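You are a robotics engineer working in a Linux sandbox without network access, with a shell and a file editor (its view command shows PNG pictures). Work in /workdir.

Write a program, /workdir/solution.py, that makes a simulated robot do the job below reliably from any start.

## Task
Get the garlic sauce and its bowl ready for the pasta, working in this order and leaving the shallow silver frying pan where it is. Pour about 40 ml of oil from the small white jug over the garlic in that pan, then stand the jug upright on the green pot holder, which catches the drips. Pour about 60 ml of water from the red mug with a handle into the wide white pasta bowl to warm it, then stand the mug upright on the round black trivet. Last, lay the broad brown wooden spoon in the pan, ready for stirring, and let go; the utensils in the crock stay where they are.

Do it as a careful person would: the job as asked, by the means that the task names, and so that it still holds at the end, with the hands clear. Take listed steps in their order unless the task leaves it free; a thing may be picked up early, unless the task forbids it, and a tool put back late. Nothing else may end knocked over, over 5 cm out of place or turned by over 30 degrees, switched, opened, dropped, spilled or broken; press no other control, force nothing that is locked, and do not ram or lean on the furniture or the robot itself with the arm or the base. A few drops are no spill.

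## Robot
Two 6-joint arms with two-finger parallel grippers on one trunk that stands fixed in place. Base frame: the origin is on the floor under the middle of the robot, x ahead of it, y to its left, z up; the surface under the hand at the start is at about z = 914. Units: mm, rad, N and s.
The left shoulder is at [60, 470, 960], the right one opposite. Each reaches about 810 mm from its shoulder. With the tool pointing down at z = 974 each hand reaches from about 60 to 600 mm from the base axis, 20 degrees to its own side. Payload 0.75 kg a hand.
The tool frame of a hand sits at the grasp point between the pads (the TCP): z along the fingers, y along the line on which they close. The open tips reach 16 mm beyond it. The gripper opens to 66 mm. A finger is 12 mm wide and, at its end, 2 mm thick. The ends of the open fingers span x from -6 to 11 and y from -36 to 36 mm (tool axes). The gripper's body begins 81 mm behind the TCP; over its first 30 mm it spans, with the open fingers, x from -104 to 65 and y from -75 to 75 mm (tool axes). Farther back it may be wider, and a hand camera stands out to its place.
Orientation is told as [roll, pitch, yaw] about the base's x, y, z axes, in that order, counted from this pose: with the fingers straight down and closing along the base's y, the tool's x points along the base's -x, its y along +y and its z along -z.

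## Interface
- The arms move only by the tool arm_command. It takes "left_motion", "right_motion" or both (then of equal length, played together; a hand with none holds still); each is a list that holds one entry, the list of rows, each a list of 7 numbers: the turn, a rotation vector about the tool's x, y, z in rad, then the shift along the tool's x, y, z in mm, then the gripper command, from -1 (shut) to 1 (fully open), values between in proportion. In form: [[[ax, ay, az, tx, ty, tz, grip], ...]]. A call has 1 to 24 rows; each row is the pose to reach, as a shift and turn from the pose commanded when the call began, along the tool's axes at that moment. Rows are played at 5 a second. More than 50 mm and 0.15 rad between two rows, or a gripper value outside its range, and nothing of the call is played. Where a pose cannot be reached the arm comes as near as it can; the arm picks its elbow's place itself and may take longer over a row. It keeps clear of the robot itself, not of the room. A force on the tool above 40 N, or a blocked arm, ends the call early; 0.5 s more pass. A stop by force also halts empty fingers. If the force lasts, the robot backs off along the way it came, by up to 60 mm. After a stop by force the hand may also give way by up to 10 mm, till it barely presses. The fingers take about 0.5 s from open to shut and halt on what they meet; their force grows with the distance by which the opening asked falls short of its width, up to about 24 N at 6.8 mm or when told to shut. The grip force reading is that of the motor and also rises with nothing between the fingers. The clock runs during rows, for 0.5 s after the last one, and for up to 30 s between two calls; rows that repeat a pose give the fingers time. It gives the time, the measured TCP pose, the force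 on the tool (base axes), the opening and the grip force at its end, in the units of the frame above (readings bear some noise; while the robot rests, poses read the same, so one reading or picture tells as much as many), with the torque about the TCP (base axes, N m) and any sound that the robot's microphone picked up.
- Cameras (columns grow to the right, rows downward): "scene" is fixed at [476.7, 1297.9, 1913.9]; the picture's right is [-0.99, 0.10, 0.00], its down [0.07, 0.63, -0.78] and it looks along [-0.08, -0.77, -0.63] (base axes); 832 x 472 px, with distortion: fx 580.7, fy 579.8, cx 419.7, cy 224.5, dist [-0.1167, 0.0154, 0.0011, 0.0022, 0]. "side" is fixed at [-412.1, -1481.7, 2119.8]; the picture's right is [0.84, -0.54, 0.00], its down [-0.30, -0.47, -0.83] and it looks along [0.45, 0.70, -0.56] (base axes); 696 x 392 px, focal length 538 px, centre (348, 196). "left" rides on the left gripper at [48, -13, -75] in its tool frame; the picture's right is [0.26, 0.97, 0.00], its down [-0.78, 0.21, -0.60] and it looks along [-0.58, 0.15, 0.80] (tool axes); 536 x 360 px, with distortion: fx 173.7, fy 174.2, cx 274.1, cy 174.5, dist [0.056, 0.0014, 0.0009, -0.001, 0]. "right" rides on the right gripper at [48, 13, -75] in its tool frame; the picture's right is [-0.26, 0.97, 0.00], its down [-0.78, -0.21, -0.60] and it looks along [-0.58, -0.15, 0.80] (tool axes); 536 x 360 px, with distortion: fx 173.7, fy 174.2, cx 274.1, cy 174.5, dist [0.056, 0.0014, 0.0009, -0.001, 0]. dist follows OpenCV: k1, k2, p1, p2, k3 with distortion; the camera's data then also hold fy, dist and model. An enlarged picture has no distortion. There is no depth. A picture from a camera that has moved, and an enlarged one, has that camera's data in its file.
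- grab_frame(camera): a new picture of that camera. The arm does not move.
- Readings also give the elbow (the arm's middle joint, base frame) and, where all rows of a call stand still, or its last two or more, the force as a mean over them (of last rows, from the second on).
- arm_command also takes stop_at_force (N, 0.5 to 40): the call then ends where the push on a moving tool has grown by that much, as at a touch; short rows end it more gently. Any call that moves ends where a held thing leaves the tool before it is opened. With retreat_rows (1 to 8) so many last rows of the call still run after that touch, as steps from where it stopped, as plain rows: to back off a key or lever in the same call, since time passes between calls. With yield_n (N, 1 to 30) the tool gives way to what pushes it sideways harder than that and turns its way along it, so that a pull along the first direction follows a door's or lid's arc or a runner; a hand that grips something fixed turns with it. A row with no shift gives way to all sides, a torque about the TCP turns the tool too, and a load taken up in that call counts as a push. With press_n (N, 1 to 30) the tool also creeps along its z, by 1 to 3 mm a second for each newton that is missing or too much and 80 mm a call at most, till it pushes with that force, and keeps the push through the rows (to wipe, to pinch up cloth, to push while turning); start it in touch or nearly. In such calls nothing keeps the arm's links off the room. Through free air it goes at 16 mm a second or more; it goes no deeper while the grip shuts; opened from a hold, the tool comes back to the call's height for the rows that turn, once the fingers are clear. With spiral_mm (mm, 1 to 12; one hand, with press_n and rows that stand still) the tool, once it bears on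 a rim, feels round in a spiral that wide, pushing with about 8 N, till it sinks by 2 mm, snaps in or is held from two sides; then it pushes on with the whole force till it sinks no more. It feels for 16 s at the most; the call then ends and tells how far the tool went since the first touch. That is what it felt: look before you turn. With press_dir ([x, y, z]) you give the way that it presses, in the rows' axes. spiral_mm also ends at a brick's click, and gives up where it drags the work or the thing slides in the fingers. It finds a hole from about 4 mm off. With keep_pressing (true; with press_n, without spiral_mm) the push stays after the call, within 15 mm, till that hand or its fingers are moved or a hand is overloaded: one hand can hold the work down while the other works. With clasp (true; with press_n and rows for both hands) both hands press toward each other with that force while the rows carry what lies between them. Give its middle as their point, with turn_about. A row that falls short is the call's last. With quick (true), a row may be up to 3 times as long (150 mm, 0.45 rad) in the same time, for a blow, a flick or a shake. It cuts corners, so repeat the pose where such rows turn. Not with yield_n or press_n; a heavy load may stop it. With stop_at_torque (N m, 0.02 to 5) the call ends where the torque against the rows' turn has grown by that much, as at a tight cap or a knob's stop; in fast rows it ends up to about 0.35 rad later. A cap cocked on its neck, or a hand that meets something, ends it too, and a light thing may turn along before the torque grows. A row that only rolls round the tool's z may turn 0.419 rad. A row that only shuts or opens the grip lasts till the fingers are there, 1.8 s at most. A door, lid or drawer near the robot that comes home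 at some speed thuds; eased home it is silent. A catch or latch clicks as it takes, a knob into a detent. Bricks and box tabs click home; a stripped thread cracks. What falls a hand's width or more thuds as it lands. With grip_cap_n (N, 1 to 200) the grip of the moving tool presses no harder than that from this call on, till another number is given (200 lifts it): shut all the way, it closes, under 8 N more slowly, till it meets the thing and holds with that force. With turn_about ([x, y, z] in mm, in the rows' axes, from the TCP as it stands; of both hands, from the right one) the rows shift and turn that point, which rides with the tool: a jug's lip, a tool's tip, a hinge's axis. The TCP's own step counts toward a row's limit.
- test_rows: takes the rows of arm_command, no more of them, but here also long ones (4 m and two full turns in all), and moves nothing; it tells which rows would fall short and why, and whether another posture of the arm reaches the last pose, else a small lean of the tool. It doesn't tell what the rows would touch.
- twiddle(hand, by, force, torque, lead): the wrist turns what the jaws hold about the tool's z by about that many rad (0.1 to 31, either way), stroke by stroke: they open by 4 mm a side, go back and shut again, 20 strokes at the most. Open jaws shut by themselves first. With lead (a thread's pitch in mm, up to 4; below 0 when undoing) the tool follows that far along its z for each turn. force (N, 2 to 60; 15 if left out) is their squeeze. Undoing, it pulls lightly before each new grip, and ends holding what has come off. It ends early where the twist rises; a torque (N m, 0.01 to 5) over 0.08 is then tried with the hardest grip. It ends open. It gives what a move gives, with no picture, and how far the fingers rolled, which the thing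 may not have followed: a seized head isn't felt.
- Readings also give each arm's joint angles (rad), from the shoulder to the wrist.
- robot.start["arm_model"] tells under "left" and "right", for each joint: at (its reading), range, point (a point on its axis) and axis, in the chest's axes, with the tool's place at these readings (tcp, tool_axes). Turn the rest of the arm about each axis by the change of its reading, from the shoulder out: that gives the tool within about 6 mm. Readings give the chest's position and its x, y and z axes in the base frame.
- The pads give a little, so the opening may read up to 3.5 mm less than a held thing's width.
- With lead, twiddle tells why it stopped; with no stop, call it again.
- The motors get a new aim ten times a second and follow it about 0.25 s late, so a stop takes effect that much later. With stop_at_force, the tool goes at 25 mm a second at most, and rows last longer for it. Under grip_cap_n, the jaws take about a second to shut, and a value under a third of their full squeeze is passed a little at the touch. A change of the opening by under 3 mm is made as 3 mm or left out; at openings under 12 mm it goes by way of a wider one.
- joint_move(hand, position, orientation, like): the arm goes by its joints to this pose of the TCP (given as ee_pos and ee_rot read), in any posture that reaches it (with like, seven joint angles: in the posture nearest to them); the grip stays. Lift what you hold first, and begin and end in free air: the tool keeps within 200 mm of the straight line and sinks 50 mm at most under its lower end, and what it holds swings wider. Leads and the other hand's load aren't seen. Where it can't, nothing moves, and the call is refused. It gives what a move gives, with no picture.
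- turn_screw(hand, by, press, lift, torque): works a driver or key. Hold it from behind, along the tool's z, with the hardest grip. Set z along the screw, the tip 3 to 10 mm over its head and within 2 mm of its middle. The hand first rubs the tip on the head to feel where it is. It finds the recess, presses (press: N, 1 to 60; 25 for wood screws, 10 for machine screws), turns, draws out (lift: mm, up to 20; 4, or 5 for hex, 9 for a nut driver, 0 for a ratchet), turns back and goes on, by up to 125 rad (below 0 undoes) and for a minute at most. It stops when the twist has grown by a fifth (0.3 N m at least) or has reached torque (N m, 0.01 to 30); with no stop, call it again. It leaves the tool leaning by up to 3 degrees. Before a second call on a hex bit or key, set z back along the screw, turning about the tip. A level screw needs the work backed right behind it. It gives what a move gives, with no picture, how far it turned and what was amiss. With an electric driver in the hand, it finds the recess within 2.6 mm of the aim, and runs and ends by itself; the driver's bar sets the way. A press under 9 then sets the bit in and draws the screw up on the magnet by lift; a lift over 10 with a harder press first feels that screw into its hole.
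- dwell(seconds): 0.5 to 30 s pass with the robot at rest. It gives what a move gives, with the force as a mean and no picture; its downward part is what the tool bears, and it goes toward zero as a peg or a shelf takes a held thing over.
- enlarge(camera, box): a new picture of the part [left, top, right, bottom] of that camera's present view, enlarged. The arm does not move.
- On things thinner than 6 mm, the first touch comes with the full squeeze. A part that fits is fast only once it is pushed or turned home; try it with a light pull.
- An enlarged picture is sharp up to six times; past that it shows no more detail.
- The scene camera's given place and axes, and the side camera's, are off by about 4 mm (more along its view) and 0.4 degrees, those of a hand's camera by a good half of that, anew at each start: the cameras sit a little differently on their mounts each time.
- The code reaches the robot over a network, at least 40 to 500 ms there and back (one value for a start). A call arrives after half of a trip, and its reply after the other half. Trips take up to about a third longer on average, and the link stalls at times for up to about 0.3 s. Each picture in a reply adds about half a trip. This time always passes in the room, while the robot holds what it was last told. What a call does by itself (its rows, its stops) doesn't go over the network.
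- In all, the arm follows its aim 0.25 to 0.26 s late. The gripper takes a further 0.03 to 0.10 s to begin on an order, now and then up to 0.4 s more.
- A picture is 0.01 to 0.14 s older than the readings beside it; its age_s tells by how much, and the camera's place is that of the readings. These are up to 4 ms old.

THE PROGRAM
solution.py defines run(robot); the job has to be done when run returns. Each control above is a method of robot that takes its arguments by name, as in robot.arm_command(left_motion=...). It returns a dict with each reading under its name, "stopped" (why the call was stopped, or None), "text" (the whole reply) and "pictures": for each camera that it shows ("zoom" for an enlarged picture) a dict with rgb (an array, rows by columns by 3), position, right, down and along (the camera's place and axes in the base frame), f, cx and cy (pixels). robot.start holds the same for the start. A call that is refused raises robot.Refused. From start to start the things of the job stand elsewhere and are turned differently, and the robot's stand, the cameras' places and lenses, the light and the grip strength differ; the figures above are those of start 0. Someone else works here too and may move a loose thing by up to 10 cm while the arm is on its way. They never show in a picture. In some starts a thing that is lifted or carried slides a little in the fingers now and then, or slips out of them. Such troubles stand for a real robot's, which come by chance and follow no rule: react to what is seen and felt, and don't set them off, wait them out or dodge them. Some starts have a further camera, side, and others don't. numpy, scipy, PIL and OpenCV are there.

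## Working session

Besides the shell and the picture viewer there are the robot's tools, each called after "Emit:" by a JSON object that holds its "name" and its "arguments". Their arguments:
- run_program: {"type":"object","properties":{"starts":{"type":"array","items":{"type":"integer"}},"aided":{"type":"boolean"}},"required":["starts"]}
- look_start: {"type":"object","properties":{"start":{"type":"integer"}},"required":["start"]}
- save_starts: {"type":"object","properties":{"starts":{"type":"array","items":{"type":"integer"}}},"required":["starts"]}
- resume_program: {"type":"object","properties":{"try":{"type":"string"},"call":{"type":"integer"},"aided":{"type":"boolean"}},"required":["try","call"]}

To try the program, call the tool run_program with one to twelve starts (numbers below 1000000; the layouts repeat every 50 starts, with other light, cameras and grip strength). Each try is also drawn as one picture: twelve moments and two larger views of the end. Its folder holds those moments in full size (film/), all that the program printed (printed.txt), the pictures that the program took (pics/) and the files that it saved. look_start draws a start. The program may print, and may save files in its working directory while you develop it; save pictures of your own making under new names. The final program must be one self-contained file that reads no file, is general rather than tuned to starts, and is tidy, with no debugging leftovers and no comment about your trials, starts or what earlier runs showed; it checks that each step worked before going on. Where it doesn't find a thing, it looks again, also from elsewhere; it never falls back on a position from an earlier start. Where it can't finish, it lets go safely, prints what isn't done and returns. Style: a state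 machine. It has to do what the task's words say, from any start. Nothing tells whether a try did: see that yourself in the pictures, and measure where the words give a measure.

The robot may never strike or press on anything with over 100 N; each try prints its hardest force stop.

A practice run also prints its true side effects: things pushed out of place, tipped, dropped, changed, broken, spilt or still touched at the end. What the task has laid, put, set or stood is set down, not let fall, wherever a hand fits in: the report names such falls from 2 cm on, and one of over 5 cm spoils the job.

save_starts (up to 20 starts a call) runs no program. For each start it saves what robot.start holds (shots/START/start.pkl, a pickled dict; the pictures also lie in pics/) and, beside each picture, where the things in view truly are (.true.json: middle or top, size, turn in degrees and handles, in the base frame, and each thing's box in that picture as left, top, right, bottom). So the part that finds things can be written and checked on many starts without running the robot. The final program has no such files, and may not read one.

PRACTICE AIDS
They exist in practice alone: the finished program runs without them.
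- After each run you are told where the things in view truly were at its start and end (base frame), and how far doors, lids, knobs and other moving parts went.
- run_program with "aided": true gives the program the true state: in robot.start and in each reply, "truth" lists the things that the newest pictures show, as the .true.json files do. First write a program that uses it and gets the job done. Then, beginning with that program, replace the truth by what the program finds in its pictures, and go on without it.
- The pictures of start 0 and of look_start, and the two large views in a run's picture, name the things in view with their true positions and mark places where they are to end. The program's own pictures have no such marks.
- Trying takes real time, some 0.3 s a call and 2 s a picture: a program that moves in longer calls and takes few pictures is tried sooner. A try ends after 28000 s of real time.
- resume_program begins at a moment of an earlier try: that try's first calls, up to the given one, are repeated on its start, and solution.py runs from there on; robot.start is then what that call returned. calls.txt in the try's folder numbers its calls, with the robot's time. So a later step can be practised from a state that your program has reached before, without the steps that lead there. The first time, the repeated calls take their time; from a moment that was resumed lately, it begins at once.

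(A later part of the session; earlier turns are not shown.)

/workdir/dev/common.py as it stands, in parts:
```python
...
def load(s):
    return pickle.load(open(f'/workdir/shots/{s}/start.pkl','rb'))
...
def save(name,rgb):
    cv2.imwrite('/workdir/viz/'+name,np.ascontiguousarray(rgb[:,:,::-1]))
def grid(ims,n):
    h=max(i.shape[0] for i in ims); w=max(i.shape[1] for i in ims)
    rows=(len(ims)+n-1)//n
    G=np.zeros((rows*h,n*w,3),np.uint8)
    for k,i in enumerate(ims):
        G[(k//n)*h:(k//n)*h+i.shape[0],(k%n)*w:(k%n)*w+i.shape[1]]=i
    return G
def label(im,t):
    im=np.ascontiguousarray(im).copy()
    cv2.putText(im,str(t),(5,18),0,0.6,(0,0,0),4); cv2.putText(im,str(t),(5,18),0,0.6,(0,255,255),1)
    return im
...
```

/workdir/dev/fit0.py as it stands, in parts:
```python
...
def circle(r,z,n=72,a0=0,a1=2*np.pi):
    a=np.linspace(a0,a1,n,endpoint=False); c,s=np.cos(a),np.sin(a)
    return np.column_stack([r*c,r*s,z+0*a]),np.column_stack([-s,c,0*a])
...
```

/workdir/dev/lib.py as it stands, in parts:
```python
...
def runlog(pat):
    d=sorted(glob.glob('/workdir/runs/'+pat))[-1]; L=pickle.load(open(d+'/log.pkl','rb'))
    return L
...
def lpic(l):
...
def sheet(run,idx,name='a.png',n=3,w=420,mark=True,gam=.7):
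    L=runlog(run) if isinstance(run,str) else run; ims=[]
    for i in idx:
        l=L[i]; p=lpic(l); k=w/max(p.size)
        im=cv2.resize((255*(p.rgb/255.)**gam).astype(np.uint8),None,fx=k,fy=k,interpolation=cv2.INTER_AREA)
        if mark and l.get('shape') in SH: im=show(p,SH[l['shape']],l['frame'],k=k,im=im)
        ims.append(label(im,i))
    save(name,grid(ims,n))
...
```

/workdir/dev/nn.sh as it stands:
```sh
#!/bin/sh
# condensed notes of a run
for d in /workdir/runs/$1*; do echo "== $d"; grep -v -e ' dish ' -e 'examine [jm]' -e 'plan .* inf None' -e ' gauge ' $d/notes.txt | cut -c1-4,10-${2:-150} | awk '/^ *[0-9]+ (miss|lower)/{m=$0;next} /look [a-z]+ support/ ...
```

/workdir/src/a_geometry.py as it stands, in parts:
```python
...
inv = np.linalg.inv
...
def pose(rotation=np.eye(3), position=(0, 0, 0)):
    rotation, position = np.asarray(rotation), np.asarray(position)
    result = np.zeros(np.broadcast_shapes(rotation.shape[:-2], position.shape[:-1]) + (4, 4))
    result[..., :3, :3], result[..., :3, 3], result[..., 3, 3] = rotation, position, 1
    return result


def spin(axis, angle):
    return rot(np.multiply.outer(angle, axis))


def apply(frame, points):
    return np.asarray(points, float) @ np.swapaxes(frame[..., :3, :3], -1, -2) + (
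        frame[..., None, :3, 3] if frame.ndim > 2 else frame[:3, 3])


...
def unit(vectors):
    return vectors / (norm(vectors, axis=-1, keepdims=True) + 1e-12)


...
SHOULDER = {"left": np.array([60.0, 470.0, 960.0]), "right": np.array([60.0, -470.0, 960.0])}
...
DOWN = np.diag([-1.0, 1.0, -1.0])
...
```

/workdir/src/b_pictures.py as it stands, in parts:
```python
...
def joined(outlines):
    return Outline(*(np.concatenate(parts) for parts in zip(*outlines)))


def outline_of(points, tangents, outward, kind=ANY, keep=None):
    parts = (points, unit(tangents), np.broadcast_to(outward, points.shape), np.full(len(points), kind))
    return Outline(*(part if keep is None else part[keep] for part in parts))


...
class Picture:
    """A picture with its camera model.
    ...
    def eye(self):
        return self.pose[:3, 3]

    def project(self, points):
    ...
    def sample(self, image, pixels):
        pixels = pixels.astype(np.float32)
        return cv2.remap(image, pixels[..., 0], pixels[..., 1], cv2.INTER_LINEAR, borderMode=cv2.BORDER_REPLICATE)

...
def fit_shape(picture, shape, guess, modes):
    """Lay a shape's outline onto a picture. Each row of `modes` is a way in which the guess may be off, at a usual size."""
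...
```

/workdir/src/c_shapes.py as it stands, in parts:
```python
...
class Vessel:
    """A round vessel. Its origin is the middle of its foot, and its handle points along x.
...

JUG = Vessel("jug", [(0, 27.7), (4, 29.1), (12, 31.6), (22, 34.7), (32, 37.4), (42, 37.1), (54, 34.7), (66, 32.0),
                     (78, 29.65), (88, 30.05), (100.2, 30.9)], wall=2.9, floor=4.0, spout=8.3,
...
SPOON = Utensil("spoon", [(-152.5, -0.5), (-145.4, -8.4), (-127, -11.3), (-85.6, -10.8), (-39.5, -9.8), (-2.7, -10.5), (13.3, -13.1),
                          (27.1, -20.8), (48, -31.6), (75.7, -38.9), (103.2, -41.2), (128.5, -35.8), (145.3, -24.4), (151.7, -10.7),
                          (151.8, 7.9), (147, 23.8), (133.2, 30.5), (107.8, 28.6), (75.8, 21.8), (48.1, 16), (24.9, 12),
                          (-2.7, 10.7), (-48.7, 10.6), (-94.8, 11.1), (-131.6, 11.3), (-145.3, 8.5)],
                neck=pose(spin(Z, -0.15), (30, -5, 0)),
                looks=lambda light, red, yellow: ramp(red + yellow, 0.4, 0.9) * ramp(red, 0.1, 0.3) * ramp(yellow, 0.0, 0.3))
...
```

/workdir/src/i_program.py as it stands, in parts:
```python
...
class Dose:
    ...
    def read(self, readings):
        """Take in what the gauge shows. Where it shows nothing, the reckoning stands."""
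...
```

Emit:
{"name": "run_program", "arguments": {"starts": [8], "aided": true}}

```text
start 8: the program ran to its end; ended at 640 s after 357 calls; force stops 0; side effects: none; picture: runs/036_start8/film.png
truly, at the start (base frame, mm): milk jug middle [357.0, 199.0, 964.0], turned 0.0 degrees; frying pan middle [429.0, -142.0, 978.0], turned -118.0 degrees; pot holder middle [390.0, 384.0, 920.0], turned 88.0 degrees; mug middle [564.0, 188.0, 961.0], turned 171.0 degrees; pasta bowl middle [433.0, 637.0, 936.0], turned 12.0 degrees; trivet middle [610.0, 380.0, 923.0], turned -90.0 degrees; wooden spoon middle [588.0, -444.0, 943.0], turned -90.0 degrees; burner grate middle [472.0, -488.0, 922.0], turned -90.0 degrees; front right burner knob middle [303.0, -469.0, 838.0], turned to 0.0 degrees (shut 0.0, open 165.0); back right burner knob middle [303.0, -569.0, 838.0], turned to 0.0 degrees (shut 0.0, open 165.0); oven knob middle [303.0, -267.0, 838.0], turned to 0.0 degrees (shut 0.0, open 265.0); back left burner knob middle [303.0, 35.0, 838.0], turned to 0.0 degrees (shut 0.0, open 165.0); stock pot lid middle [699.0, -488.0, 1094.0], turned 0.0 degrees; burner grate middle [472.0, -50.0, 922.0], turned -90.0 degrees; stock pot middle [699.0, -488.0, 1003.0], turned 0.0 degrees; front left burner knob middle [303.0, -65.0, 838.0], turned to 0.0 degrees (shut 0.0, open 165.0)
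truly, at the end (base frame, mm): milk jug middle [357.0, 199.0, 964.0], turned 0.0 degrees; frying pan middle [429.0, -142.0, 978.0], turned -118.0 degrees; pot holder middle [390.0, 384.0, 920.0], turned 88.0 degrees; mug middle [564.0, 188.0, 961.0], turned 171.0 degrees; pasta bowl middle [433.0, 637.0, 936.0], turned 12.0 degrees; trivet middle [610.0, 380.0, 923.0], turned -90.0 degrees; wooden spoon middle [503.0, 2.0, 971.0], turned 72.0 degrees; back right burner knob middle [303.0, -569.0, 838.0], turned to 0.0 degrees (shut 0.0, open 165.0)
truly, parts that move: front right burner knob turns from 0 (shut) to 165 (open) degrees: 0 at the start, 0 to 0 on the way, 0 at the end; back right burner knob turns from 0 (shut) to 165 (open) degrees: 0 at the start, 0 to 0 on the way, 0 at the end; oven knob turns from 0 (shut) to 265 (open) degrees: 0 at the start, 0 to 0 on the way, 0 at the end; back left burner knob turns from 0 (shut) to 165 (open) degrees: 0 at the start, 0 to 0 on the way, 0 at the end; front left burner knob turns from 0 (shut) to 165 (open) degrees: 0 at the start, 0 to 0 on the way, 0 at the end; sink unit cupboard drawer slides from 0 (shut) to 515 (open) mm: 0 at the start, 0 to 0 on the way, 0 at the end
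PLACE: the right arm stopped in row 2 (right hand): the held thing left the tool; the commanded pose is now the measured one
PLACE: the way is out of the right arm's reach
PLACE: the spoon is not where it was
APPROACH: the spoon is not where it was
APPROACH: the spoon is not where it was
APPROACH: the spoon is not where it was
APPROACH: the spoon is not where it was
APPROACH: the spoon is not where it was
SURVEY: the spoon was not found
APPROACH: the spoon is not where it was
Not done: the spoon is not known to rest on the pan.
```

```bash
cd /workdir; dev/nn.sh 036
```

```text
== /workdir/runs/036_start8
  0 STATE CALIBRATE spoon 
 19 examine spoon [ 560. -438.  944.] 0.637 [ 571.46 -440.32  949.96] [-0.34  0.03  0.94] #17
 19 plan 1 0 3.212 right axis [-0.5   0.01 -0.87] cam 108 place [ 511.84 -113.92  982.07] yaw 120 
 20 look spoon support 0.60 shift [ 1.03 -1.46  1.87  9.66  7.   -5.21] #18
 34 look spoon support 0.45 shift [ 0.7  -0.67 -0.93  0.64  0.49 -0.38] #23
 34 miss [-0.16  0.12  1.54 -0.71  1.9   0.64] [-18.9, -7.6, -1.3] 
 35 gap 41.9 
 36 in hand support 0.41 [ 0.53 -0.66 -1.13] tip [31.97 -3.34  1.68] tilt 23.9 gap 41.6 #24
 36 plan 0.5 0 2.959 right axis [-0.51 -0.01 -0.86] cam 111 place [ 511.84 -113.92  982.07] yaw 120 
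 36 STATE CARRY spoon 
 38 in hand support 0.47 [1.07 0.58 0.03] tip [31.93 -3.51  2.01] tilt 30.2 gap 41.4 #25
 38 moved? pan 0.705 [0.26 0.29 0.15] [-2.73 -2.61] 
 38 STATE PLACE spoon 
 44 lower 5 [-0.23  1.   -2.04] [9.8, 15.2, 1.7] 
 45 STATE RECOVER spoon 
 45 in hand support 0.48 [ 79.17  12.99 -15.34] tip [32.83  0.76 -2.18] tilt 49.4 gap 8.3 #29
 45 plan 1 0 4.5 right axis [-0.21 -0.97 -0.12] cam 93 place [494.9   14.74 997.63] yaw -105 
 45 STATE CARRY spoon 
 48 in hand support 0.37 [  1.6    2.07 -19.23] tip [32.82  0.72 -1.47] tilt 121.9 gap 8.1 #30
 48 moved? pan 0.733 [0.22 0.33 0.18] [-1.44  2.33] 
 48 STATE PLACE spoon 
 48 STATE RECOVER spoon 
 48 in hand support 0.38 [-0.88 -1.   15.78] tip [32.91 -0.37 -1.85] tilt 120.7 gap 8.1 #34
 48 plan 1 0 4.5 right axis [-0.14 -0.98 -0.11] cam 89 place [476.72  17.13 997.63] yaw -90 
 48 STATE CARRY spoon 
 49 in hand support 0.36 [-0.03 -0.03  3.3 ] tip [32.98 -0.41 -4.08] tilt 120.2 gap 8.1 #35
 49 moved? pan 0.737 [0.22 0.34 0.18] [-0.55  0.51] 
 49 STATE PLACE spoon 
 55 lower 5 [-0.4  -1.51  3.99] [1.7, 3.3, 6.6] 
 56 in hand support 0.37 [0.01 0.01 0.2 ] tip [32.99 -0.13 -4.33] tilt 119.8 gap 8.1 #39
 58 look spoon support 0.08 shift [ -1.25 -11.52  -0.26  -2.56   0.25  -0.6 ] #40
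 58 STATE RECOVER spoon 
 60 moved? pan 0.623 [0.27 0.35] [ 0.03 -0.04] 
 60 moved? bowl 1.119 [0.49 0.62] [-0.01  0.36] 
 60 moved? trivet 0.731 [0.47 0.26] [0.71 2.  ] 
 60 moved? pot holder 0.674 [0.33 0.34] [-0.48 -0.9 ] 
 60 moved? mug 0.46 [0.22 0.24] [ 4.41 -2.83] 
 60 moved? jug 0.567 [0.35 0.2 ] [-5.35 -2.48] 
 62 examine spoon [458. -60. 944.] 0.197 [465.24 -10.36 958.72] [ 0.36 -0.13  0.92] #44
 62 examine spoon [ 278. -534.  944.] 0.314 [ 259.97 -495.6   940.63] [-0.39  0.02 -0.92] #45
 62 examine spoon [ 266. -528.  944.] 0.205 [ 271.36 -491.67  944.57] [-0.01 -0.   -1.  ] #46
 62 examine spoon [ 302. -726.  944.] 0.302 [ 307.78 -765.56  947.88] [ 0.44 -0.    0.9 ] #47
 63 examine spoon [242. -30. 944.] 0.276 [273.63 -67.47 940.88] [-0.44  0.04  0.9 ] #49
 63 examine spoon [ 230. -138.  944.] 0.356 [ 264.91 -126.12  941.31] [ 0.33  0.   -0.94] #50
 63 examine spoon [242. -18. 944.] 0.341 [272.87 -37.88 963.21] [ 0.36  0.01 -0.93] #51
 63 examine spoon [248. -96. 944.] 0.291 [ 275.12 -136.07  950.27] [ 0.39  0.01 -0.92] #52
 64 examine spoon [ 290. -852.  944.] 0.284 [ 298.97 -822.85  951.11] [0.03 0.07 1.  ] #54
 64 examine spoon [ 290. -798.  944.] 0.312 [ 298.37 -807.51  958.73] [0.37 0.05 0.93] #55
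 64 examine spoon [ 290. -792.  944.] 0.316 [ 303.18 -845.59  954.94] [-0.45 -0.05 -0.89] #56
 64 examine spoon [ 290. -846.  944.] 0.311 [ 305.89 -872.84  936.82] [-0.46 -0.09 -0.88] #57
 66 examine spoon [560. 132. 944.] 0.305 [545.99 121.77 974.93] [-0.42  0.09  0.9 ] #59
 66 examine spoon [542.  90. 944.] 0.417 [532.93  42.82 933.67] [-0.06  0.08 -1.  ] #60
 66 examine spoon [518.  18. 944.] 0.419 [499.27  13.51 965.95] [-0.14  0.09 -0.99] #61
 66 examine spoon [542.  84. 944.] 0.307 [559.24 122.71 952.08] [ 0.06 -0.05  1.  ] #62
 67 examine spoon [ 422. -138.  944.] 0.234 [ 399.27 -168.32  943.74] [ 0.02 -0.02  1.  ] #64
 67 examine spoon [458. -66. 944.] 0.222 [453.95 -23.1  950.5 ] [ 0.   -0.01 -1.  ] #65
 67 examine spoon [ 404. -630.  944.] 0.679 [ 405.81 -630.55  942.44] [-0.    0.61 -0.79] #66
 67 plan 1 0 1.5 right axis [0. 0. 1.] cam -18 place [441.61   7.72 982.07] yaw -60 
 68 look spoon support 0.17 shift [-1.33 -1.73  2.66  7.89 -8.7  -3.96] #67
 68 STATE RECOVER spoon 
 69 moved? pan 0.624 [0.27 0.35] [ 0.02 -0.04] 
 69 moved? bowl 1.117 [0.49 0.62] [-0.01  0.36] 
 69 moved? trivet 0.734 [0.47 0.27] [0.75 2.  ] 
 69 moved? pot holder 0.673 [0.33 0.34] [-0.5 -0.9] 
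 69 moved? mug 0.471 [0.22 0.25] [ 4.45 -4.28] 
 69 moved? jug 0.566 [0.34 0.21] [-3.48 -2.48] 
 71 examine spoon [ 278. -516.  944.] 0.246 [ 259.73 -503.44  934.12] [ 0.   -0.04  1.  ] #71
 71 examine spoon [ 302. -738.  944.] 0.303 [ 302.25 -728.82  971.26] [0.01 0.02 1.  ] #72
 71 examine spoon [458. -42. 944.] 0.23 [469.45  -1.86 954.44] [-0.34  0.14 -0.93] #73
 71 examine spoon [ 278. -570.  944.] 0.252 [ 278.78 -534.8   952.39] [0.37 0.01 0.93] #74
 72 examine spoon [ 230. -138.  944.] 0.354 [ 265.53 -197.65  928.08] [-0.39 -0.04 -0.92] #76
 72 examine spoon [242. -24. 944.] 0.292 [274.2  -57.95 945.97] [ 0.43 -0.04  0.9 ] #77
 72 examine spoon [242. -42. 944.] 0.377 [272.   -23.2  967.51] [ 0.35  0.03 -0.94] #78
 72 examine spoon [242. -78. 944.] 0.315 [ 271.2  -128.91  947.  ] [-0.   -0.02  1.  ] #79
 73 examine spoon [ 290. -846.  944.] 0.289 [ 299.6  -816.04  954.32] [0.38 0.04 0.93] #81
 73 examine spoon [ 290. -792.  944.] 0.298 [ 298.68 -805.75  960.  ] [0.43 0.05 0.9 ] #82
 73 examine spoon [ 290. -792.  944.] 0.283 [ 322.48 -789.54  949.08] [-0.4  -0.01  0.92] #83
 73 examine spoon [ 290. -846.  944.] 0.281 [ 306.55 -877.47  941.3 ] [-0.42 -0.07 -0.91] #84
 75 examine spoon [560. 138. 944.] 0.321 [581.82 160.17 937.92] [-0.08  0.02 -1.  ] #86
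 75 examine spoon [542.  84. 944.] 0.409 [530.48  40.1  935.32] [-0.03  0.07 -1.  ] #87
 75 examine spoon [542.  84. 944.] 0.301 [556.59 123.79 954.91] [-0.36  0.16 -0.92] #88
 75 examine spoon [518.  24. 944.] 0.424 [517.5   25.89 946.21] [ 0.01  0.04 -1.  ] #89
 76 examine spoon [ 410. -156.  944.] 0.237 [ 397.28 -176.24  954.09] [ 0.26 -0.24  0.94] #91
 76 examine spoon [458. -66. 944.] 0.226 [463.36 -16.5  967.41] [-0.35  0.19 -0.91] #92
 76 examine spoon [ 404. -630.  944.] 0.693 [ 405.2  -630.66  942.32] [-0.    0.61 -0.79] #93
 76 plan 1 0 1.5 right axis [0. 0. 1.] cam -18 place [441.61   7.72 982.07] yaw -60 
 77 look spoon support 0.21 shift [ 0.41 -2.02  1.6  20.37 -8.06 -4.96] #94
 77 STATE RECOVER spoon 
 78 moved? pan 0.622 [0.27 0.35] [ 0.02 -0.04] 
 78 moved? bowl 1.113 [0.49 0.62] [0.02 0.34] 
 78 moved? trivet 0.725 [0.46 0.27] [0.77 2.  ] 
 78 moved? pot holder 0.673 [0.33 0.34] [-1.79 -0.9 ] 
 78 moved? mug 0.468 [0.22 0.24] [ 4.41 -4.2 ] 
 78 moved? jug 0.587 [0.36 0.21] [-5.32 -3.14] 
 80 examine spoon [458. -60. 944.] 0.24 [465.84  -8.96 958.57] [-0.39  0.14 -0.91] #98
 80 examine spoon [ 278. -534.  944.] 0.254 [ 272.16 -478.98  928.59] [ 0.45 -0.03  0.89] #99
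 80 examine spoon [ 266. -528.  944.] 0.191 [ 290.65 -573.67  954.27] [ 0.33  0.09 -0.94] #100
 80 examine spoon [ 302. -738.  944.] 0.321 [ 307.08 -761.34  940.04] [-0.35  0.01  0.94] #101
 81 examine spoon [ 230. -138.  944.] 0.353 [ 265.92 -195.39  926.54] [-0.44 -0.04 -0.9 ] #103
 81 examine spoon [242. -30. 944.] 0.299 [274.1  -63.41 947.06] [ 0.46 -0.04  0.89] #104
 81 examine spoon [242. -66. 944.] 0.356 [272.52 -16.36 961.57] [ 0.41  0.04 -0.91] #105
 81 examine spoon [242. -12. 944.] 0.258 [251.91 -58.08 938.2 ] [ 0.01  0.02 -1.  ] #106
 82 examine spoon [ 290. -846.  944.] 0.299 [ 300.18 -819.3   952.31] [0.42 0.03 0.91] #108
 82 examine spoon [ 290. -792.  944.] 0.305 [ 300.1  -825.48  950.15] [0.34 0.03 0.94] #109
 82 examine spoon [ 290. -786.  944.] 0.305 [ 302.64 -838.99  956.36] [-0.43 -0.06 -0.9 ] #110
 82 examine spoon [ 290. -846.  944.] 0.304 [ 306.13 -858.31  947.92] [-0.53 -0.07 -0.84] #111
 84 examine spoon [566. 138. 944.] 0.332 [585.83 170.75 943.87] [0.13 0.01 0.99] #113
 84 examine spoon [512.  12. 944.] 0.429 [511.38  18.86 951.  ] [ 0.02  0.01 -1.  ] #114
 84 examine spoon [542.  84. 944.] 0.413 [530.48  40.27 934.56] [-0.04  0.07 -1.  ] #115
 84 examine spoon [542.  96. 944.] 0.296 [562.01 125.52 948.24] [-0.   -0.04  1.  ] #116
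 85 examine spoon [ 410. -156.  944.] 0.241 [ 396.12 -175.99  949.9 ] [-0.02  0.    1.  ] #118
 85 examine spoon [ 452. -630.  944.] 0.677 [ 417.05 -631.16  942.12] [-0.    0.62 -0.78] #119
 85 plan 1 0 1.5 right axis [0. 0. 1.] cam -18 place [441.61   7.72 982.07] yaw -60 
 86 look spoon support 0.18 shift [-1.51 -2.2   3.72  9.08 -9.86 -2.1 ] #120
 86 STATE RECOVER spoon 
 87 moved? pan 0.622 [0.27 0.35] [ 0.02 -0.04] 
 87 moved? bowl 1.115 [0.49 0.62] [ 0.96 -0.6 ] 
 87 moved? trivet 0.732 [0.47 0.27] [0.73 2.  ] 
 87 moved? pot holder 0.674 [0.33 0.34] [-0.49  0.3 ] 
 87 moved? mug 0.471 [0.22 0.25] [ 4.43 -4.24] 
 87 moved? jug 0.567 [0.35 0.21] [-3.48 -3.48] 
 89 examine spoon [ 278. -522.  944.] 0.311 [ 259.98 -478.88  934.44] [-0.44  0.04 -0.9 ] #124
 89 examine spoon [ 278. -588.  944.] 0.233 [ 280.2  -558.71  954.86] [-0.39 -0.03 -0.92] #125
 89 examine spoon [ 302. -738.  944.] 0.306 [ 306.11 -745.75  949.04] [-0.43  0.03  0.9 ] #126
 89 examine spoon [ 266. -528.  944.] 0.189 [ 290.88 -573.25  951.35] [ 0.32  0.09 -0.94] #127
 90 examine spoon [242. -30. 944.] 0.3 [272.61 -54.05 953.28] [ 0.41 -0.03  0.91] #129
 90 examine spoon [242. -18. 944.] 0.286 [270.05  -7.07 959.2 ] [ 0.4   0.05 -0.92] #130
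 90 examine spoon [ 230. -138.  944.] 0.325 [ 265.16 -189.5   940.84] [ 0.4  -0.02 -0.92] #131
 90 examine spoon [ 236. -114.  944.] 0.207 [251.62 -65.24 945.26] [ 0.42 -0.06  0.9 ] #132
 91 examine spoon [ 290. -846.  944.] 0.31 [ 299.72 -813.8   955.36] [0.44 0.04 0.9 ] #134
 91 examine spoon [ 290. -792.  944.] 0.282 [ 298.86 -802.15  961.51] [0.42 0.05 0.91] #135
 91 examine spoon [ 290. -792.  944.] 0.27 [ 303.09 -846.93  957.15] [-0.44 -0.04 -0.9 ] #136
 91 examine spoon [ 290. -846.  944.] 0.284 [ 304.92 -859.56  953.64] [-0.46 -0.08 -0.88] #137
 93 examine spoon [560. 138. 944.] 0.306 [566.29 137.06 947.19] [-0.03  0.01 -1.  ] #139
 93 examine spoon [542.  78. 944.] 0.414 [528.64  38.05 937.22] [-0.03  0.08 -1.  ] #140
 93 examine spoon [518.  24. 944.] 0.435 [500.17  13.43 964.12] [-0.11  0.09 -0.99] #141
 93 examine spoon [542.  90. 944.] 0.307 [559.97 123.15 950.12] [-0.46  0.19 -0.87] #142
 94 examine spoon [ 410. -156.  944.] 0.236 [ 399.01 -174.8   956.57] [ 0.26 -0.24  0.94] #144
 94 examine spoon [458. -66. 944.] 0.247 [462.14 -13.68 959.4 ] [ 0.36 -0.16  0.92] #145
 94 examine spoon [470. -54. 944.] 0.371 [485.84  -5.74 955.27] [ 0.02 -0.05 -1.  ] #146
 94 examine spoon [ 410. -630.  944.] 0.672 [ 375.37 -631.13  941.78] [ 0.  -0.6  0.8] #147
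 94 plan 1 0 0.608 right axis [-0.32  0.13 -0.94] cam 98 place [476.72  17.13 970.1 ] yaw -90 
 96 look spoon support 0.31 shift [ 2.03  1.78 -2.5   6.44 26.34 24.78] #148
 96 plan 1 0 0.608 right axis [-0.32  0.13 -0.94] cam 98 place [476.72  17.13 970.1 ] yaw -90 
 97 look spoon support 0.26 shift [ 2.05  3.34 -1.8  35.06 -5.01 22.36] #149
 97 STATE RECOVER spoon 
 98 moved? pan 0.623 [0.27 0.35] [ 0.02 -0.04] 
 98 moved? bowl 1.11 [0.49 0.62] [0.01 0.35] 
 98 moved? trivet 0.734 [0.47 0.27] [0.74 0.12] 
 98 moved? pot holder 0.675 [0.33 0.35] [-0.49 -0.9 ] 
 98 moved? mug 0.456 [0.22 0.24] [ 4.39 -4.16] 
 98 moved? jug 0.562 [0.35 0.2 ] [-4.69 -3.13] 
100 examine spoon [458. -42. 944.] 0.22 [469.92  -0.33 952.7 ] [-0.35  0.14 -0.92] #153
100 examine spoon [ 302. -738.  944.] 0.302 [ 304.38 -751.8   954.79] [0.06 0.03 1.  ] #154
100 examine spoon [ 266. -528.  944.] 0.203 [ 271.55 -491.08  944.59] [ 0.    0.01 -1.  ] #155
100 examine spoon [ 278. -588.  944.] 0.241 [ 278.19 -549.44  950.36] [-0.34  0.01  0.94] #156
101 examine spoon [ 230. -138.  944.] 0.251 [ 247.09 -132.94  954.64] [ 0.02  0.03 -1.  ] #158
101 examine spoon [242. -30. 944.] 0.307 [274.06 -55.46 951.47] [ 0.45 -0.04  0.89] #159
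101 examine spoon [242. -18. 944.] 0.209 [267.48  -0.86 961.9 ] [ 0.42  0.07 -0.9 ] #160
101 examine spoon [248. -90. 944.] 0.303 [ 271.53 -128.96  944.86] [ 0.01 -0.    1.  ] #161
102 examine spoon [ 290. -846.  944.] 0.297 [ 298.75 -815.23  956.53] [0.32 0.04 0.95] #163
102 examine spoon [ 290. -792.  944.] 0.301 [ 296.93 -786.19  972.25] [0.43 0.05 0.9 ] #164
102 examine spoon [ 290. -780.  944.] 0.306 [ 302.8  -842.81  958.23] [-0.47 -0.05 -0.88] #165
102 examine spoon [ 290. -900.  944.] 0.309 [ 320.15 -918.59  929.65] [ 0.3  -0.04  0.95] #166
104 examine spoon [560. 126. 944.] 0.333 [574.67 160.76 945.83] [ 0.48 -0.18  0.86] #168
104 examine spoon [536.  78. 944.] 0.418 [526.39  34.33 938.23] [ 0.01  0.05 -1.  ] #169
104 examine spoon [518.  24. 944.] 0.434 [517.07  26.03 946.84] [ 0.    0.06 -1.  ] #170
104 examine spoon [506.  12. 944.] 0.244 [510.95   5.81 938.02] [0.04 0.02 1.  ] #171
105 examine spoon [ 410. -156.  944.] 0.239 [ 399.95 -168.44  945.44] [ 0.24 -0.23  0.94] #173
105 examine spoon [458. -66. 944.] 0.269 [463.2  -11.21 962.63] [-0.36  0.16 -0.92] #174
105 examine spoon [458. -66. 944.] 0.351 [474.23 -33.59 969.61] [ 0.35 -0.22 -0.91] #175
105 examine spoon [ 404. -630.  944.] 0.696 [ 404.77 -630.4   942.72] [ 0.    0.61 -0.79] #176
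105 plan 1 0 1.5 right axis [0. 0. 1.] cam -18 place [441.61   7.72 982.07] yaw -60 
106 look spoon support 0.23 shift [ -2.33  -7.73   0.97  31.74   7.35 -21.94] #177
106 STATE RECOVER spoon 
107 moved? pan 0.626 [0.27 0.35] [ 0.04 -0.03] 
107 moved? bowl 1.117 [0.49 0.62] [0.   0.35] 
107 moved? trivet 0.73 [0.46 0.27] [0.77 2.  ] 
107 moved? pot holder 0.674 [0.33 0.34] [-0.51 -0.9 ] 
107 moved? mug 0.465 [0.22 0.24] [ 4.39 -4.16] 
107 moved? jug 0.574 [0.34 0.21] [-3.48 -4.87] 
109 examine spoon [464. -36. 944.] 0.139 [446.54 -35.73 937.98] [-0.01  0.01 -1.  ] #181
109 examine spoon [ 278. -516.  944.] 0.295 [ 271.01 -463.87  934.7 ] [ 0.4  -0.03  0.92] #182
109 examine spoon [ 302. -738.  944.] 0.303 [ 303.5  -728.57  965.26] [-0.42  0.03  0.91] #183
109 examine spoon [ 266. -528.  944.] 0.202 [ 282.93 -577.32  950.8 ] [-0.35 -0.06 -0.93] #184
110 examine spoon [ 230. -138.  944.] 0.335 [ 252.82 -191.45  934.24] [0.36 0.02 0.93] #186
110 examine spoon [242. -24. 944.] 0.27 [273.69 -57.88 951.66] [ 0.41 -0.05  0.91] #187
110 examine spoon [242. -18. 944.] 0.254 [253.28 -56.85 938.93] [ 0.42 -0.01 -0.91] #188
110 examine spoon [242. -78. 944.] 0.294 [ 271.49 -129.1   945.17] [-0. -0.  1.] #189
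111 examine spoon [ 290. -852.  944.] 0.305 [ 299.48 -818.65  952.92] [0.37 0.05 0.93] #191
111 examine spoon [ 290. -798.  944.] 0.304 [ 299.09 -812.73  957.9 ] [0.47 0.03 0.88] #192
111 examine spoon [ 290. -780.  944.] 0.314 [ 302.75 -839.44  956.51] [-0.47 -0.06 -0.88] #193
111 examine spoon [ 290. -840.  944.] 0.305 [ 303.88 -847.2   950.27] [-0.45 -0.07 -0.89] #194
113 examine spoon [566. 138. 944.] 0.323 [565.17 144.69 950.95] [ 0.5  -0.19  0.85] #196
113 examine spoon [ 434. -102.  944.] 0.226 [ 419.56 -125.87  958.79] [-0.06 -0.    1.  ] #197
113 examine spoon [596. 174. 944.] 0.277 [578.46 154.46 956.59] [0.04 0.11 0.99] #198
113 examine spoon [500. -12. 944.] 0.431 [514.68  23.28 948.93] [-0.    0.03 -1.  ] #199
114 examine spoon [458. -66. 944.] 0.246 [459.73 -16.58 957.71] [-0.36  0.18 -0.92] #201
114 examine spoon [ 410. -156.  944.] 0.226 [ 397.74 -175.9   956.36] [ 0.28 -0.27  0.92] #202
114 examine spoon [476. -18. 944.] 0.295 [469.22   2.36 960.23] [-0.36  0.12 -0.92] #203
114 examine spoon [476. -36. 944.] 0.441 [488.51   5.73 947.35] [ 0.04 -0.02 -1.  ] #204
114 STATE RECOVER spoon 
116 moved? pan 0.621 [0.27 0.35] [ 0.03 -0.04] 
116 moved? bowl 1.117 [0.49 0.62] [-0.01  0.36] 
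116 moved? trivet 0.738 [0.47 0.27] [0.76 2.  ] 
116 moved? pot holder 0.673 [0.33 0.34] [-0.5 -0.9] 
116 moved? mug 0.471 [0.22 0.25] [ 4.42 -4.23] 
116 moved? jug 0.565 [0.35 0.2 ] [-3.48 -2.48] 
118 examine spoon [458. -60. 944.] 0.243 [464.38 -10.71 960.38] [-0.04 -0.06 -1.  ] #208
118 examine spoon [ 278. -534.  944.] 0.247 [ 278.49 -542.1   947.77] [0.01 0.01 1.  ] #209
118 examine spoon [ 302. -738.  944.] 0.294 [ 303.42 -724.63  962.58] [-0.42  0.04  0.91] #210
118 examine spoon [ 266. -528.  944.] 0.204 [ 290.4  -572.26  953.47] [-0.34 -0.11 -0.94] #211
119 examine spoon [ 230. -132.  944.] 0.264 [ 246.15 -139.26  968.03] [ 0.34  0.11 -0.93] #213
119 examine spoon [242. -18. 944.] 0.25 [252.85 -53.38 943.32] [-0.33 -0.01 -0.94] #214
119 examine spoon [242. -30. 944.] 0.262 [270.48 -57.58 953.85] [0.01 0.01 1.  ] #215
119 examine spoon [248. -90. 944.] 0.288 [ 272.89 -131.39  945.65] [ 0.42 -0.01  0.91] #216
120 examine spoon [ 290. -852.  944.] 0.301 [ 299.99 -820.3   951.07] [0.4  0.04 0.92] #218
120 examine spoon [ 290. -798.  944.] 0.304 [ 297.34 -786.45  970.64] [0.47 0.06 0.88] #219
120 examine spoon [ 290. -786.  944.] 0.303 [ 302.67 -841.05  957.94] [-0.45 -0.06 -0.89] #220
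120 examine spoon [ 290. -840.  944.] 0.288 [ 303.51 -847.39  955.14] [-0.43 -0.08 -0.9 ] #221
122 examine spoon [566. 132. 944.] 0.303 [568.02 132.98 945.88] [-0.47  0.19 -0.86] #223
122 examine spoon [536.  66. 944.] 0.417 [521.96  30.84 942.73] [ 0.    0.06 -1.  ] #224
122 examine spoon [518.  18. 944.] 0.422 [515.6   24.39 948.39] [ 0.02  0.05 -1.  ] #225
122 examine spoon [542.  90. 944.] 0.275 [558.5  125.72 949.1 ] [ 0.    0.01 -1.  ] #226
123 examine spoon [ 410. -156.  944.] 0.254 [ 398.34 -175.73  954.9 ] [ 0.26 -0.22  0.94] #228
123 examine spoon [458. -60. 944.] 0.278 [464.83 -11.06 966.97] [-0.35  0.17 -0.92] #229
123 examine spoon [ 452. -630.  944.] 0.68 [ 416.16 -630.72  942.42] [-0.    0.62 -0.78] #230
123 plan 1 0 1.5 right axis [0. 0. 1.] cam -18 place [441.61   7.72 982.07] yaw -60 
124 look spoon support 0.16 shift [ -0.58  -2.65  -0.36  18.28  -2.85 -17.13] #231
124 STATE GIVE_UP spoon 
```

```bash
cd /workdir/dev; export OMP_NUM_THREADS=1; cat > t31.py <<'E'
from lib import *
L=runlog('036_start8'); print([(i,l['camera']) for i,l in enumerate(L) if not l['zoom'] and 38<i<70])
sheet(L,[23,29,39,40,43,58,61,63,66],n=3,w=520)
E
python3 t31.py
```

```text
[(39, 'right'), (41, 'scene'), (42, 'side'), (43, 'right'), (48, 'right'), (53, 'right'), (58, 'right'), (63, 'right'), (68, 'scene'), (69, 'side')]
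```

View /workdir/viz/a.png

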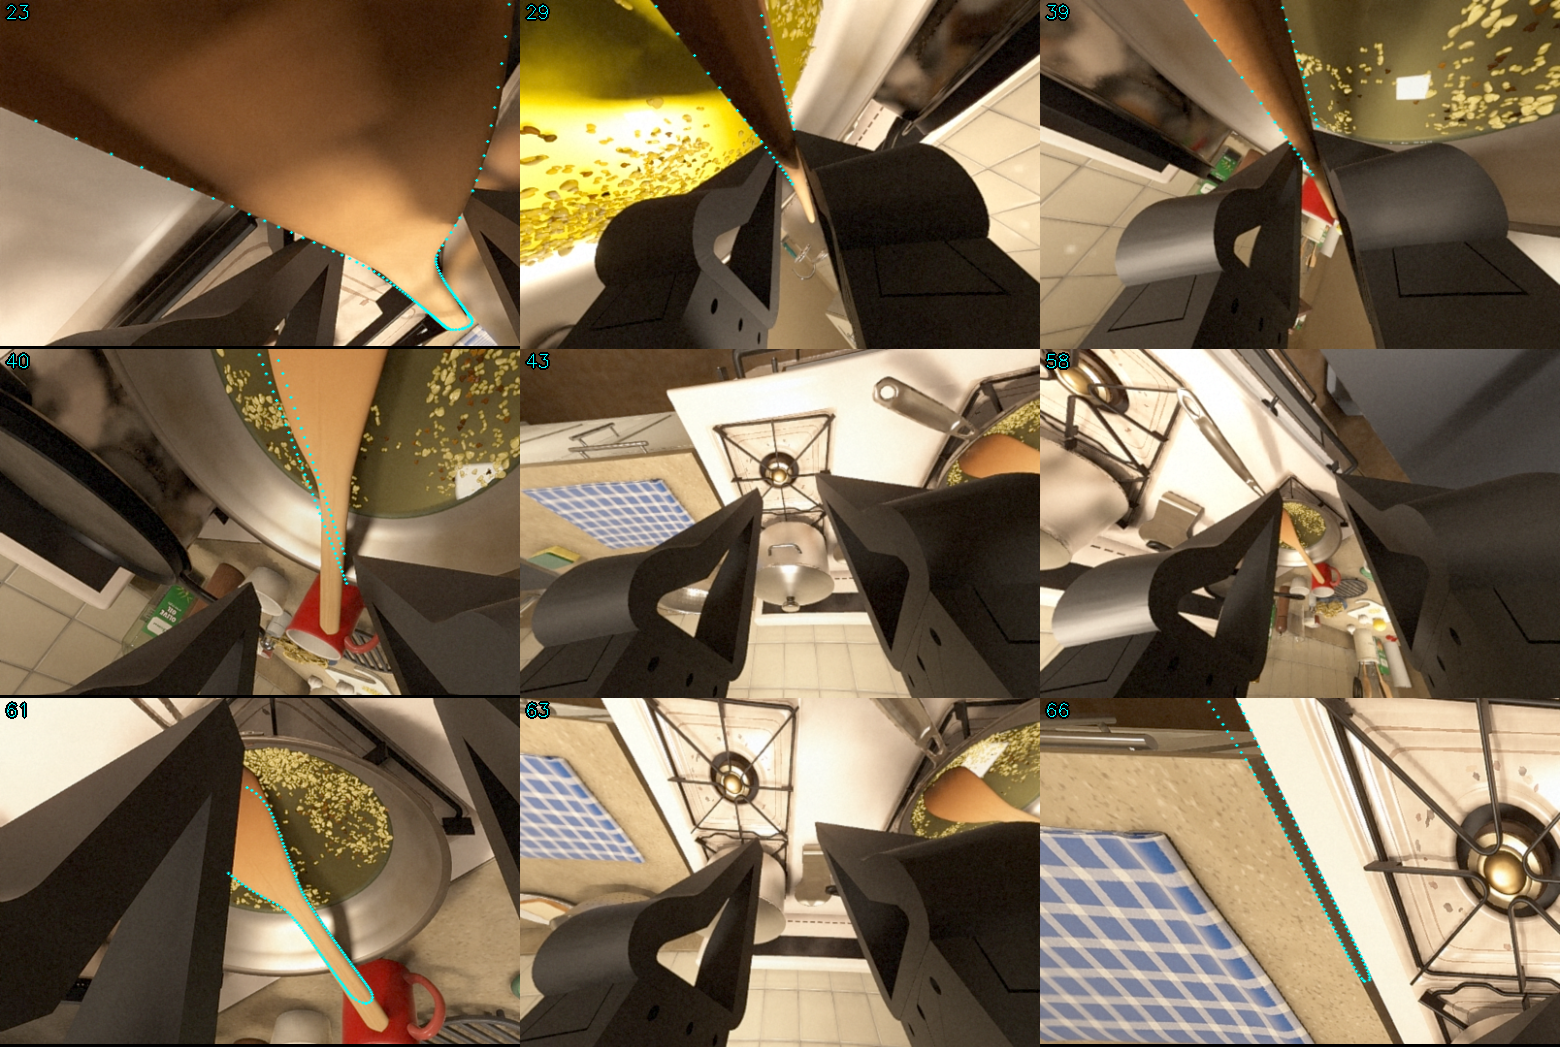

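```bash
cd /workdir/dev; export OMP_NUM_THREADS=1; cat > t37.py <<'E'
from lib import *
F0=pose(spin(Y,-np.radians(21))@spin(Z,np.pi/2),[588,-494,943]); ims=[]
L=runlog('035_start103'); L2=runlog('033_start53')
k=4.5; gy,gx=np.meshgrid(np.arange(-510,-380,1/k),np.arange(645,545,-1/k))
for l in (L[5],L[7],L2[17]):
    p=lpic(l); f=fit_shape(p,SPOON,l['frame'],np.diag([.01,.01,.01,2,2,2])).pose; p.pose=F0@inv(f)@p.pose; print(p.eye)
    for z in (922,934):
        G=np.stack([gx,gy,0*gx+z],-1); im=p.sample((255*(p.rgb/255.)**.6).astype(np.uint8),p.project(G))
        px=lambda P:(int((P[1]+510)*k),int((645-P[0])*k))
        for x in range(550,645,10):
            for y in range(-504,-380,10): cv2.circle(im,px((x,y)),2 if (x%50 or (y+494)%50) else 4,(255,0,0),-1)
        for q in apply(F0,SPOON.hull): cv2.circle(im,px(q),2,(0,255,255),-1)
        ims.append(label(im,z))
save('a.png',grid([ims[i] for i in (0,2,4,1,3,5)],3))
E
python3 t37.py
```

```text
[ 489.4  -398.51 1139.63]
[ 519.86 -433.67 1072.16]
[ 280.96 -484.03 1264.01]
```

View /workdir/viz/a.png

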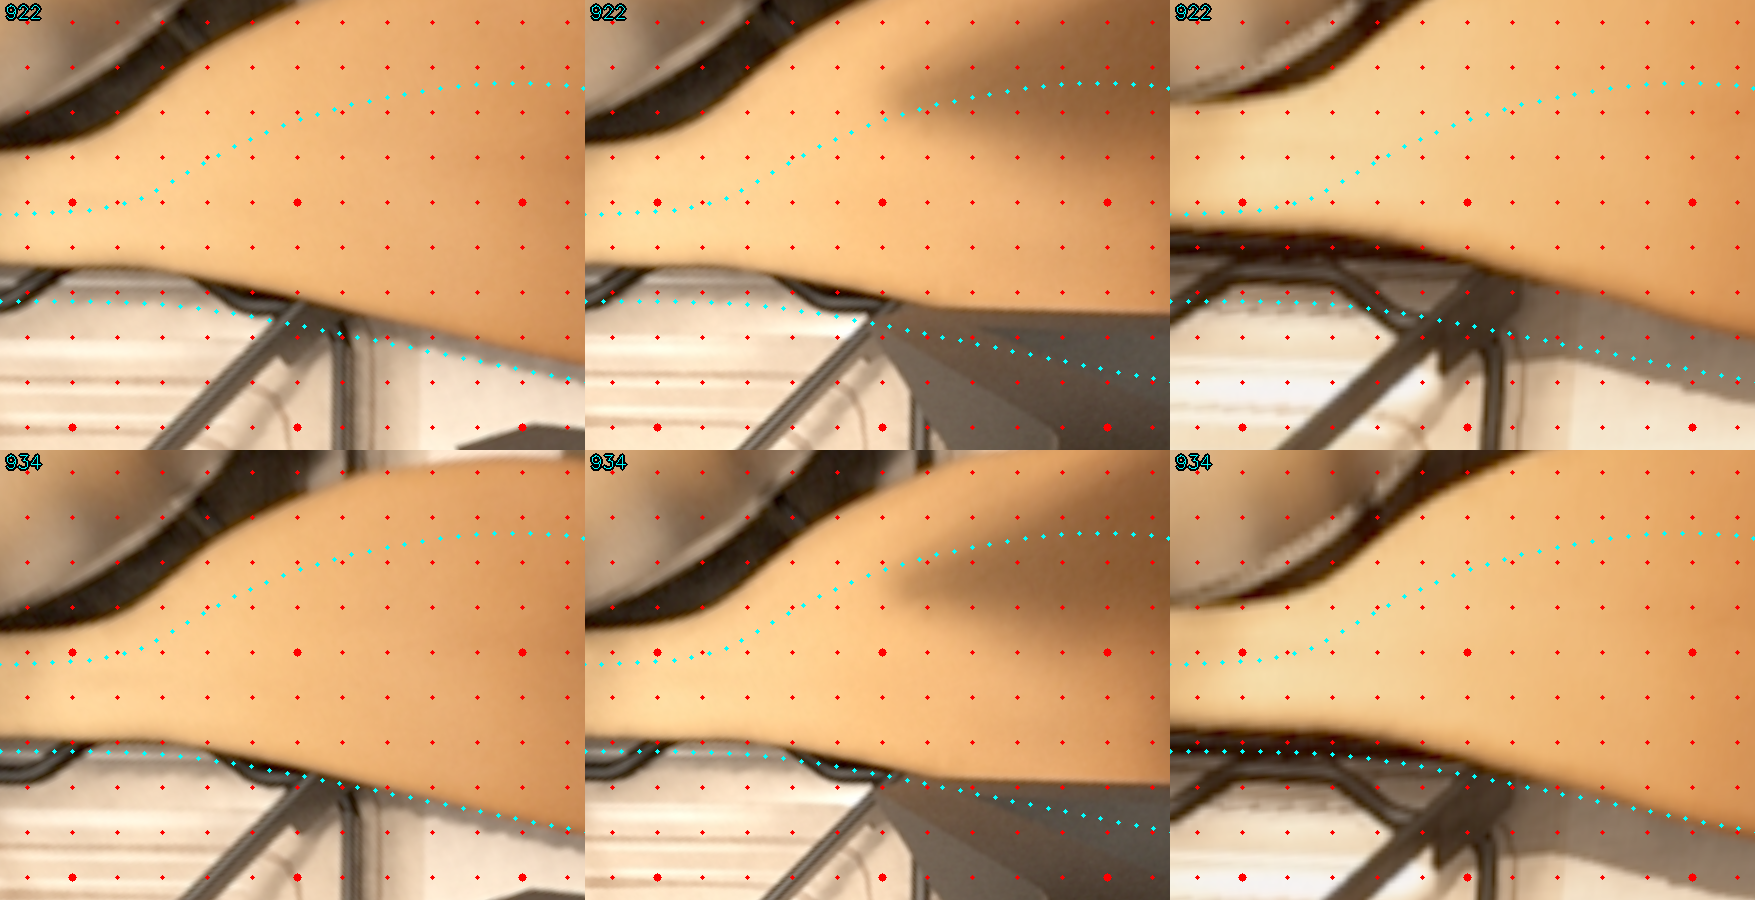

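```bash
cd /workdir/dev; export OMP_NUM_THREADS=1; cat > t38.py <<'E'
from lib import *
ims=[]; k=7
for s in range(24):
    S=pickle.load(open('/workdir/shots/%d/start.pkl'%s,'rb')); p=Picture(S['pictures']['right'])
    tool=pose(Rotation.from_euler("xyz",S['right_ee_rot']).as_matrix()@DOWN,S['right_ee_pos']); p.pose=inv(tool)@p.pose
    if s<3: print(p.eye,S['right_finger_gap'])
    row=[]
    for c in (-33,33):
        gy,gx=np.meshgrid(np.arange(c-9,c+9,1/k),np.arange(14,-10,-1/k)); im=p.sample((255*(p.rgb/255.)**.5).astype(np.uint8),p.project(np.stack([gx,gy,0*gx+16],-1)))
        cv2.line(im,(9*k,0),(9*k,300),(0,255,255),1); cv2.line(im,(0,8*k),(300,8*k),(0,255,255),1); row.append(im)
    ims.append(label(np.hstack(row),s))
save('a.png',grid(ims,6))
E
python3 t38.py
```

```text
[ 48.64  11.3  -74.06] 66.0
[ 49.1   13.5  -73.59] 65.9
[ 48.4   10.9  -73.66] 65.9
```

View /workdir/viz/a.png

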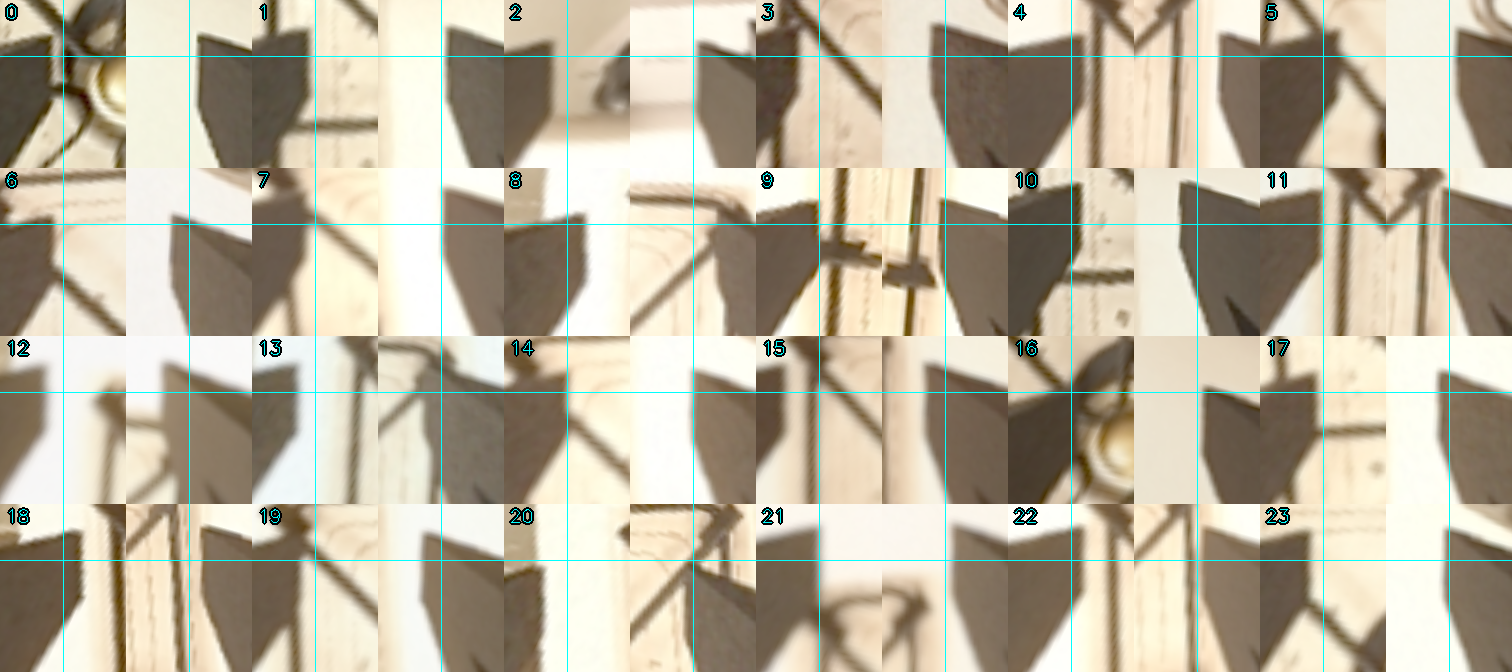

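```bash
cd /workdir; export OMP_NUM_THREADS=1; cat > dev/sub.py <<'E'
def sub(f,a,b):
    s=open('/workdir/src/'+f).read(); assert s.count(a)==1,(f,a,s.count(a)); open('/workdir/src/'+f,'w').write(s.replace(a,b))
E
cd dev; python3 - <<'E'
from sub import sub
sub('c_shapes.py','''JUG = Vessel(''','''class Fingertips:
    """The ends of the open fingers, in tool axes."""
    middle = np.zeros(3)

    @staticmethod
    def outline(eye):
        edges, steps = [], np.linspace(1.5, 8, 10)[:, None]
        for side in (1, -1):
            corner = np.array([9.3, 33 * side, 16])
            for along, outward in ((-X, -side * Y), (unit(side * Y - 0.23 * X), X)):
                edges.append(outline_of(corner + steps * along, along + 0 * steps, outward))
        return joined(edges)


JUG = Vessel(''')
E
cat > t39.py <<'E'
from lib import *
for side in SHOULDER:
  R=[]
  for s in range(40):
    S=pickle.load(open('/workdir/shots/%d/start.pkl'%s,'rb')); p=Picture(S['pictures'][side])
    tool=pose(Rotation.from_euler("xyz",S[side+'_ee_rot']).as_matrix()@DOWN,S[side+'_ee_pos']); p.pose=inv(tool)@p.pose
    f=fit_shape(p,Fingertips,np.eye(4),2.5*np.eye(6)[3:]); R.append([*f.pose[:3,3],f.support,*(p.eye-f.pose[:3,3]),*p.eye])
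  R=np.array(R); print(side,np.median(R,0),R.std(0),R[:,3].min()); print(R[[0,8,10,12,20]])
E
python3 t39.py
```

```text
left [ -0.99  -0.04  -0.95   0.65  48.36 -12.26 -74.61  47.33 -12.58 -75.48] [1.25 1.71 0.94 0.12 1.26 1.57 0.9  0.67 0.59 0.18] 0.3144117647058824
[[ -2.84   0.84  -1.95   0.61  49.59 -13.85 -73.43  46.75 -13.01 -75.39]
 [ -1.01   2.14  -1.34   0.71  49.69 -14.31 -73.92  48.68 -12.17 -75.25]
 [ -1.57  -1.16  -0.01   0.67  48.82 -12.21 -75.36  47.25 -13.37 -75.37]
 [ -2.6    0.72  -0.93   0.45  49.48 -13.7  -74.53  46.88 -12.97 -75.46]
 [  0.14   0.84  -1.49   0.68  46.99 -12.91 -74.07  47.13 -12.07 -75.56]]
right [  0.21   0.08   0.15   0.64  47.6   12.54 -73.79  48.21  12.2  -73.69] [1.78 1.77 1.3  0.1  1.38 1.33 1.34 1.23 1.17 0.29] 0.40147058823529413
[[  0.67   0.78  -1.78   0.68  47.97  10.52 -72.28  48.64  11.3  -74.06]
 [ -1.95   2.15   0.13   0.47  48.22  11.61 -73.68  46.27  13.76 -73.55]
 [  1.47   0.66   1.     0.52  47.48  11.66 -74.96  48.95  12.32 -73.97]
 [  0.14  -3.32   0.61   0.65  48.9   15.57 -74.55  49.04  12.25 -73.93]
 [ -2.64  -1.9   -3.19   0.5   49.52  12.99 -70.57  46.88  11.09 -73.75]]
```

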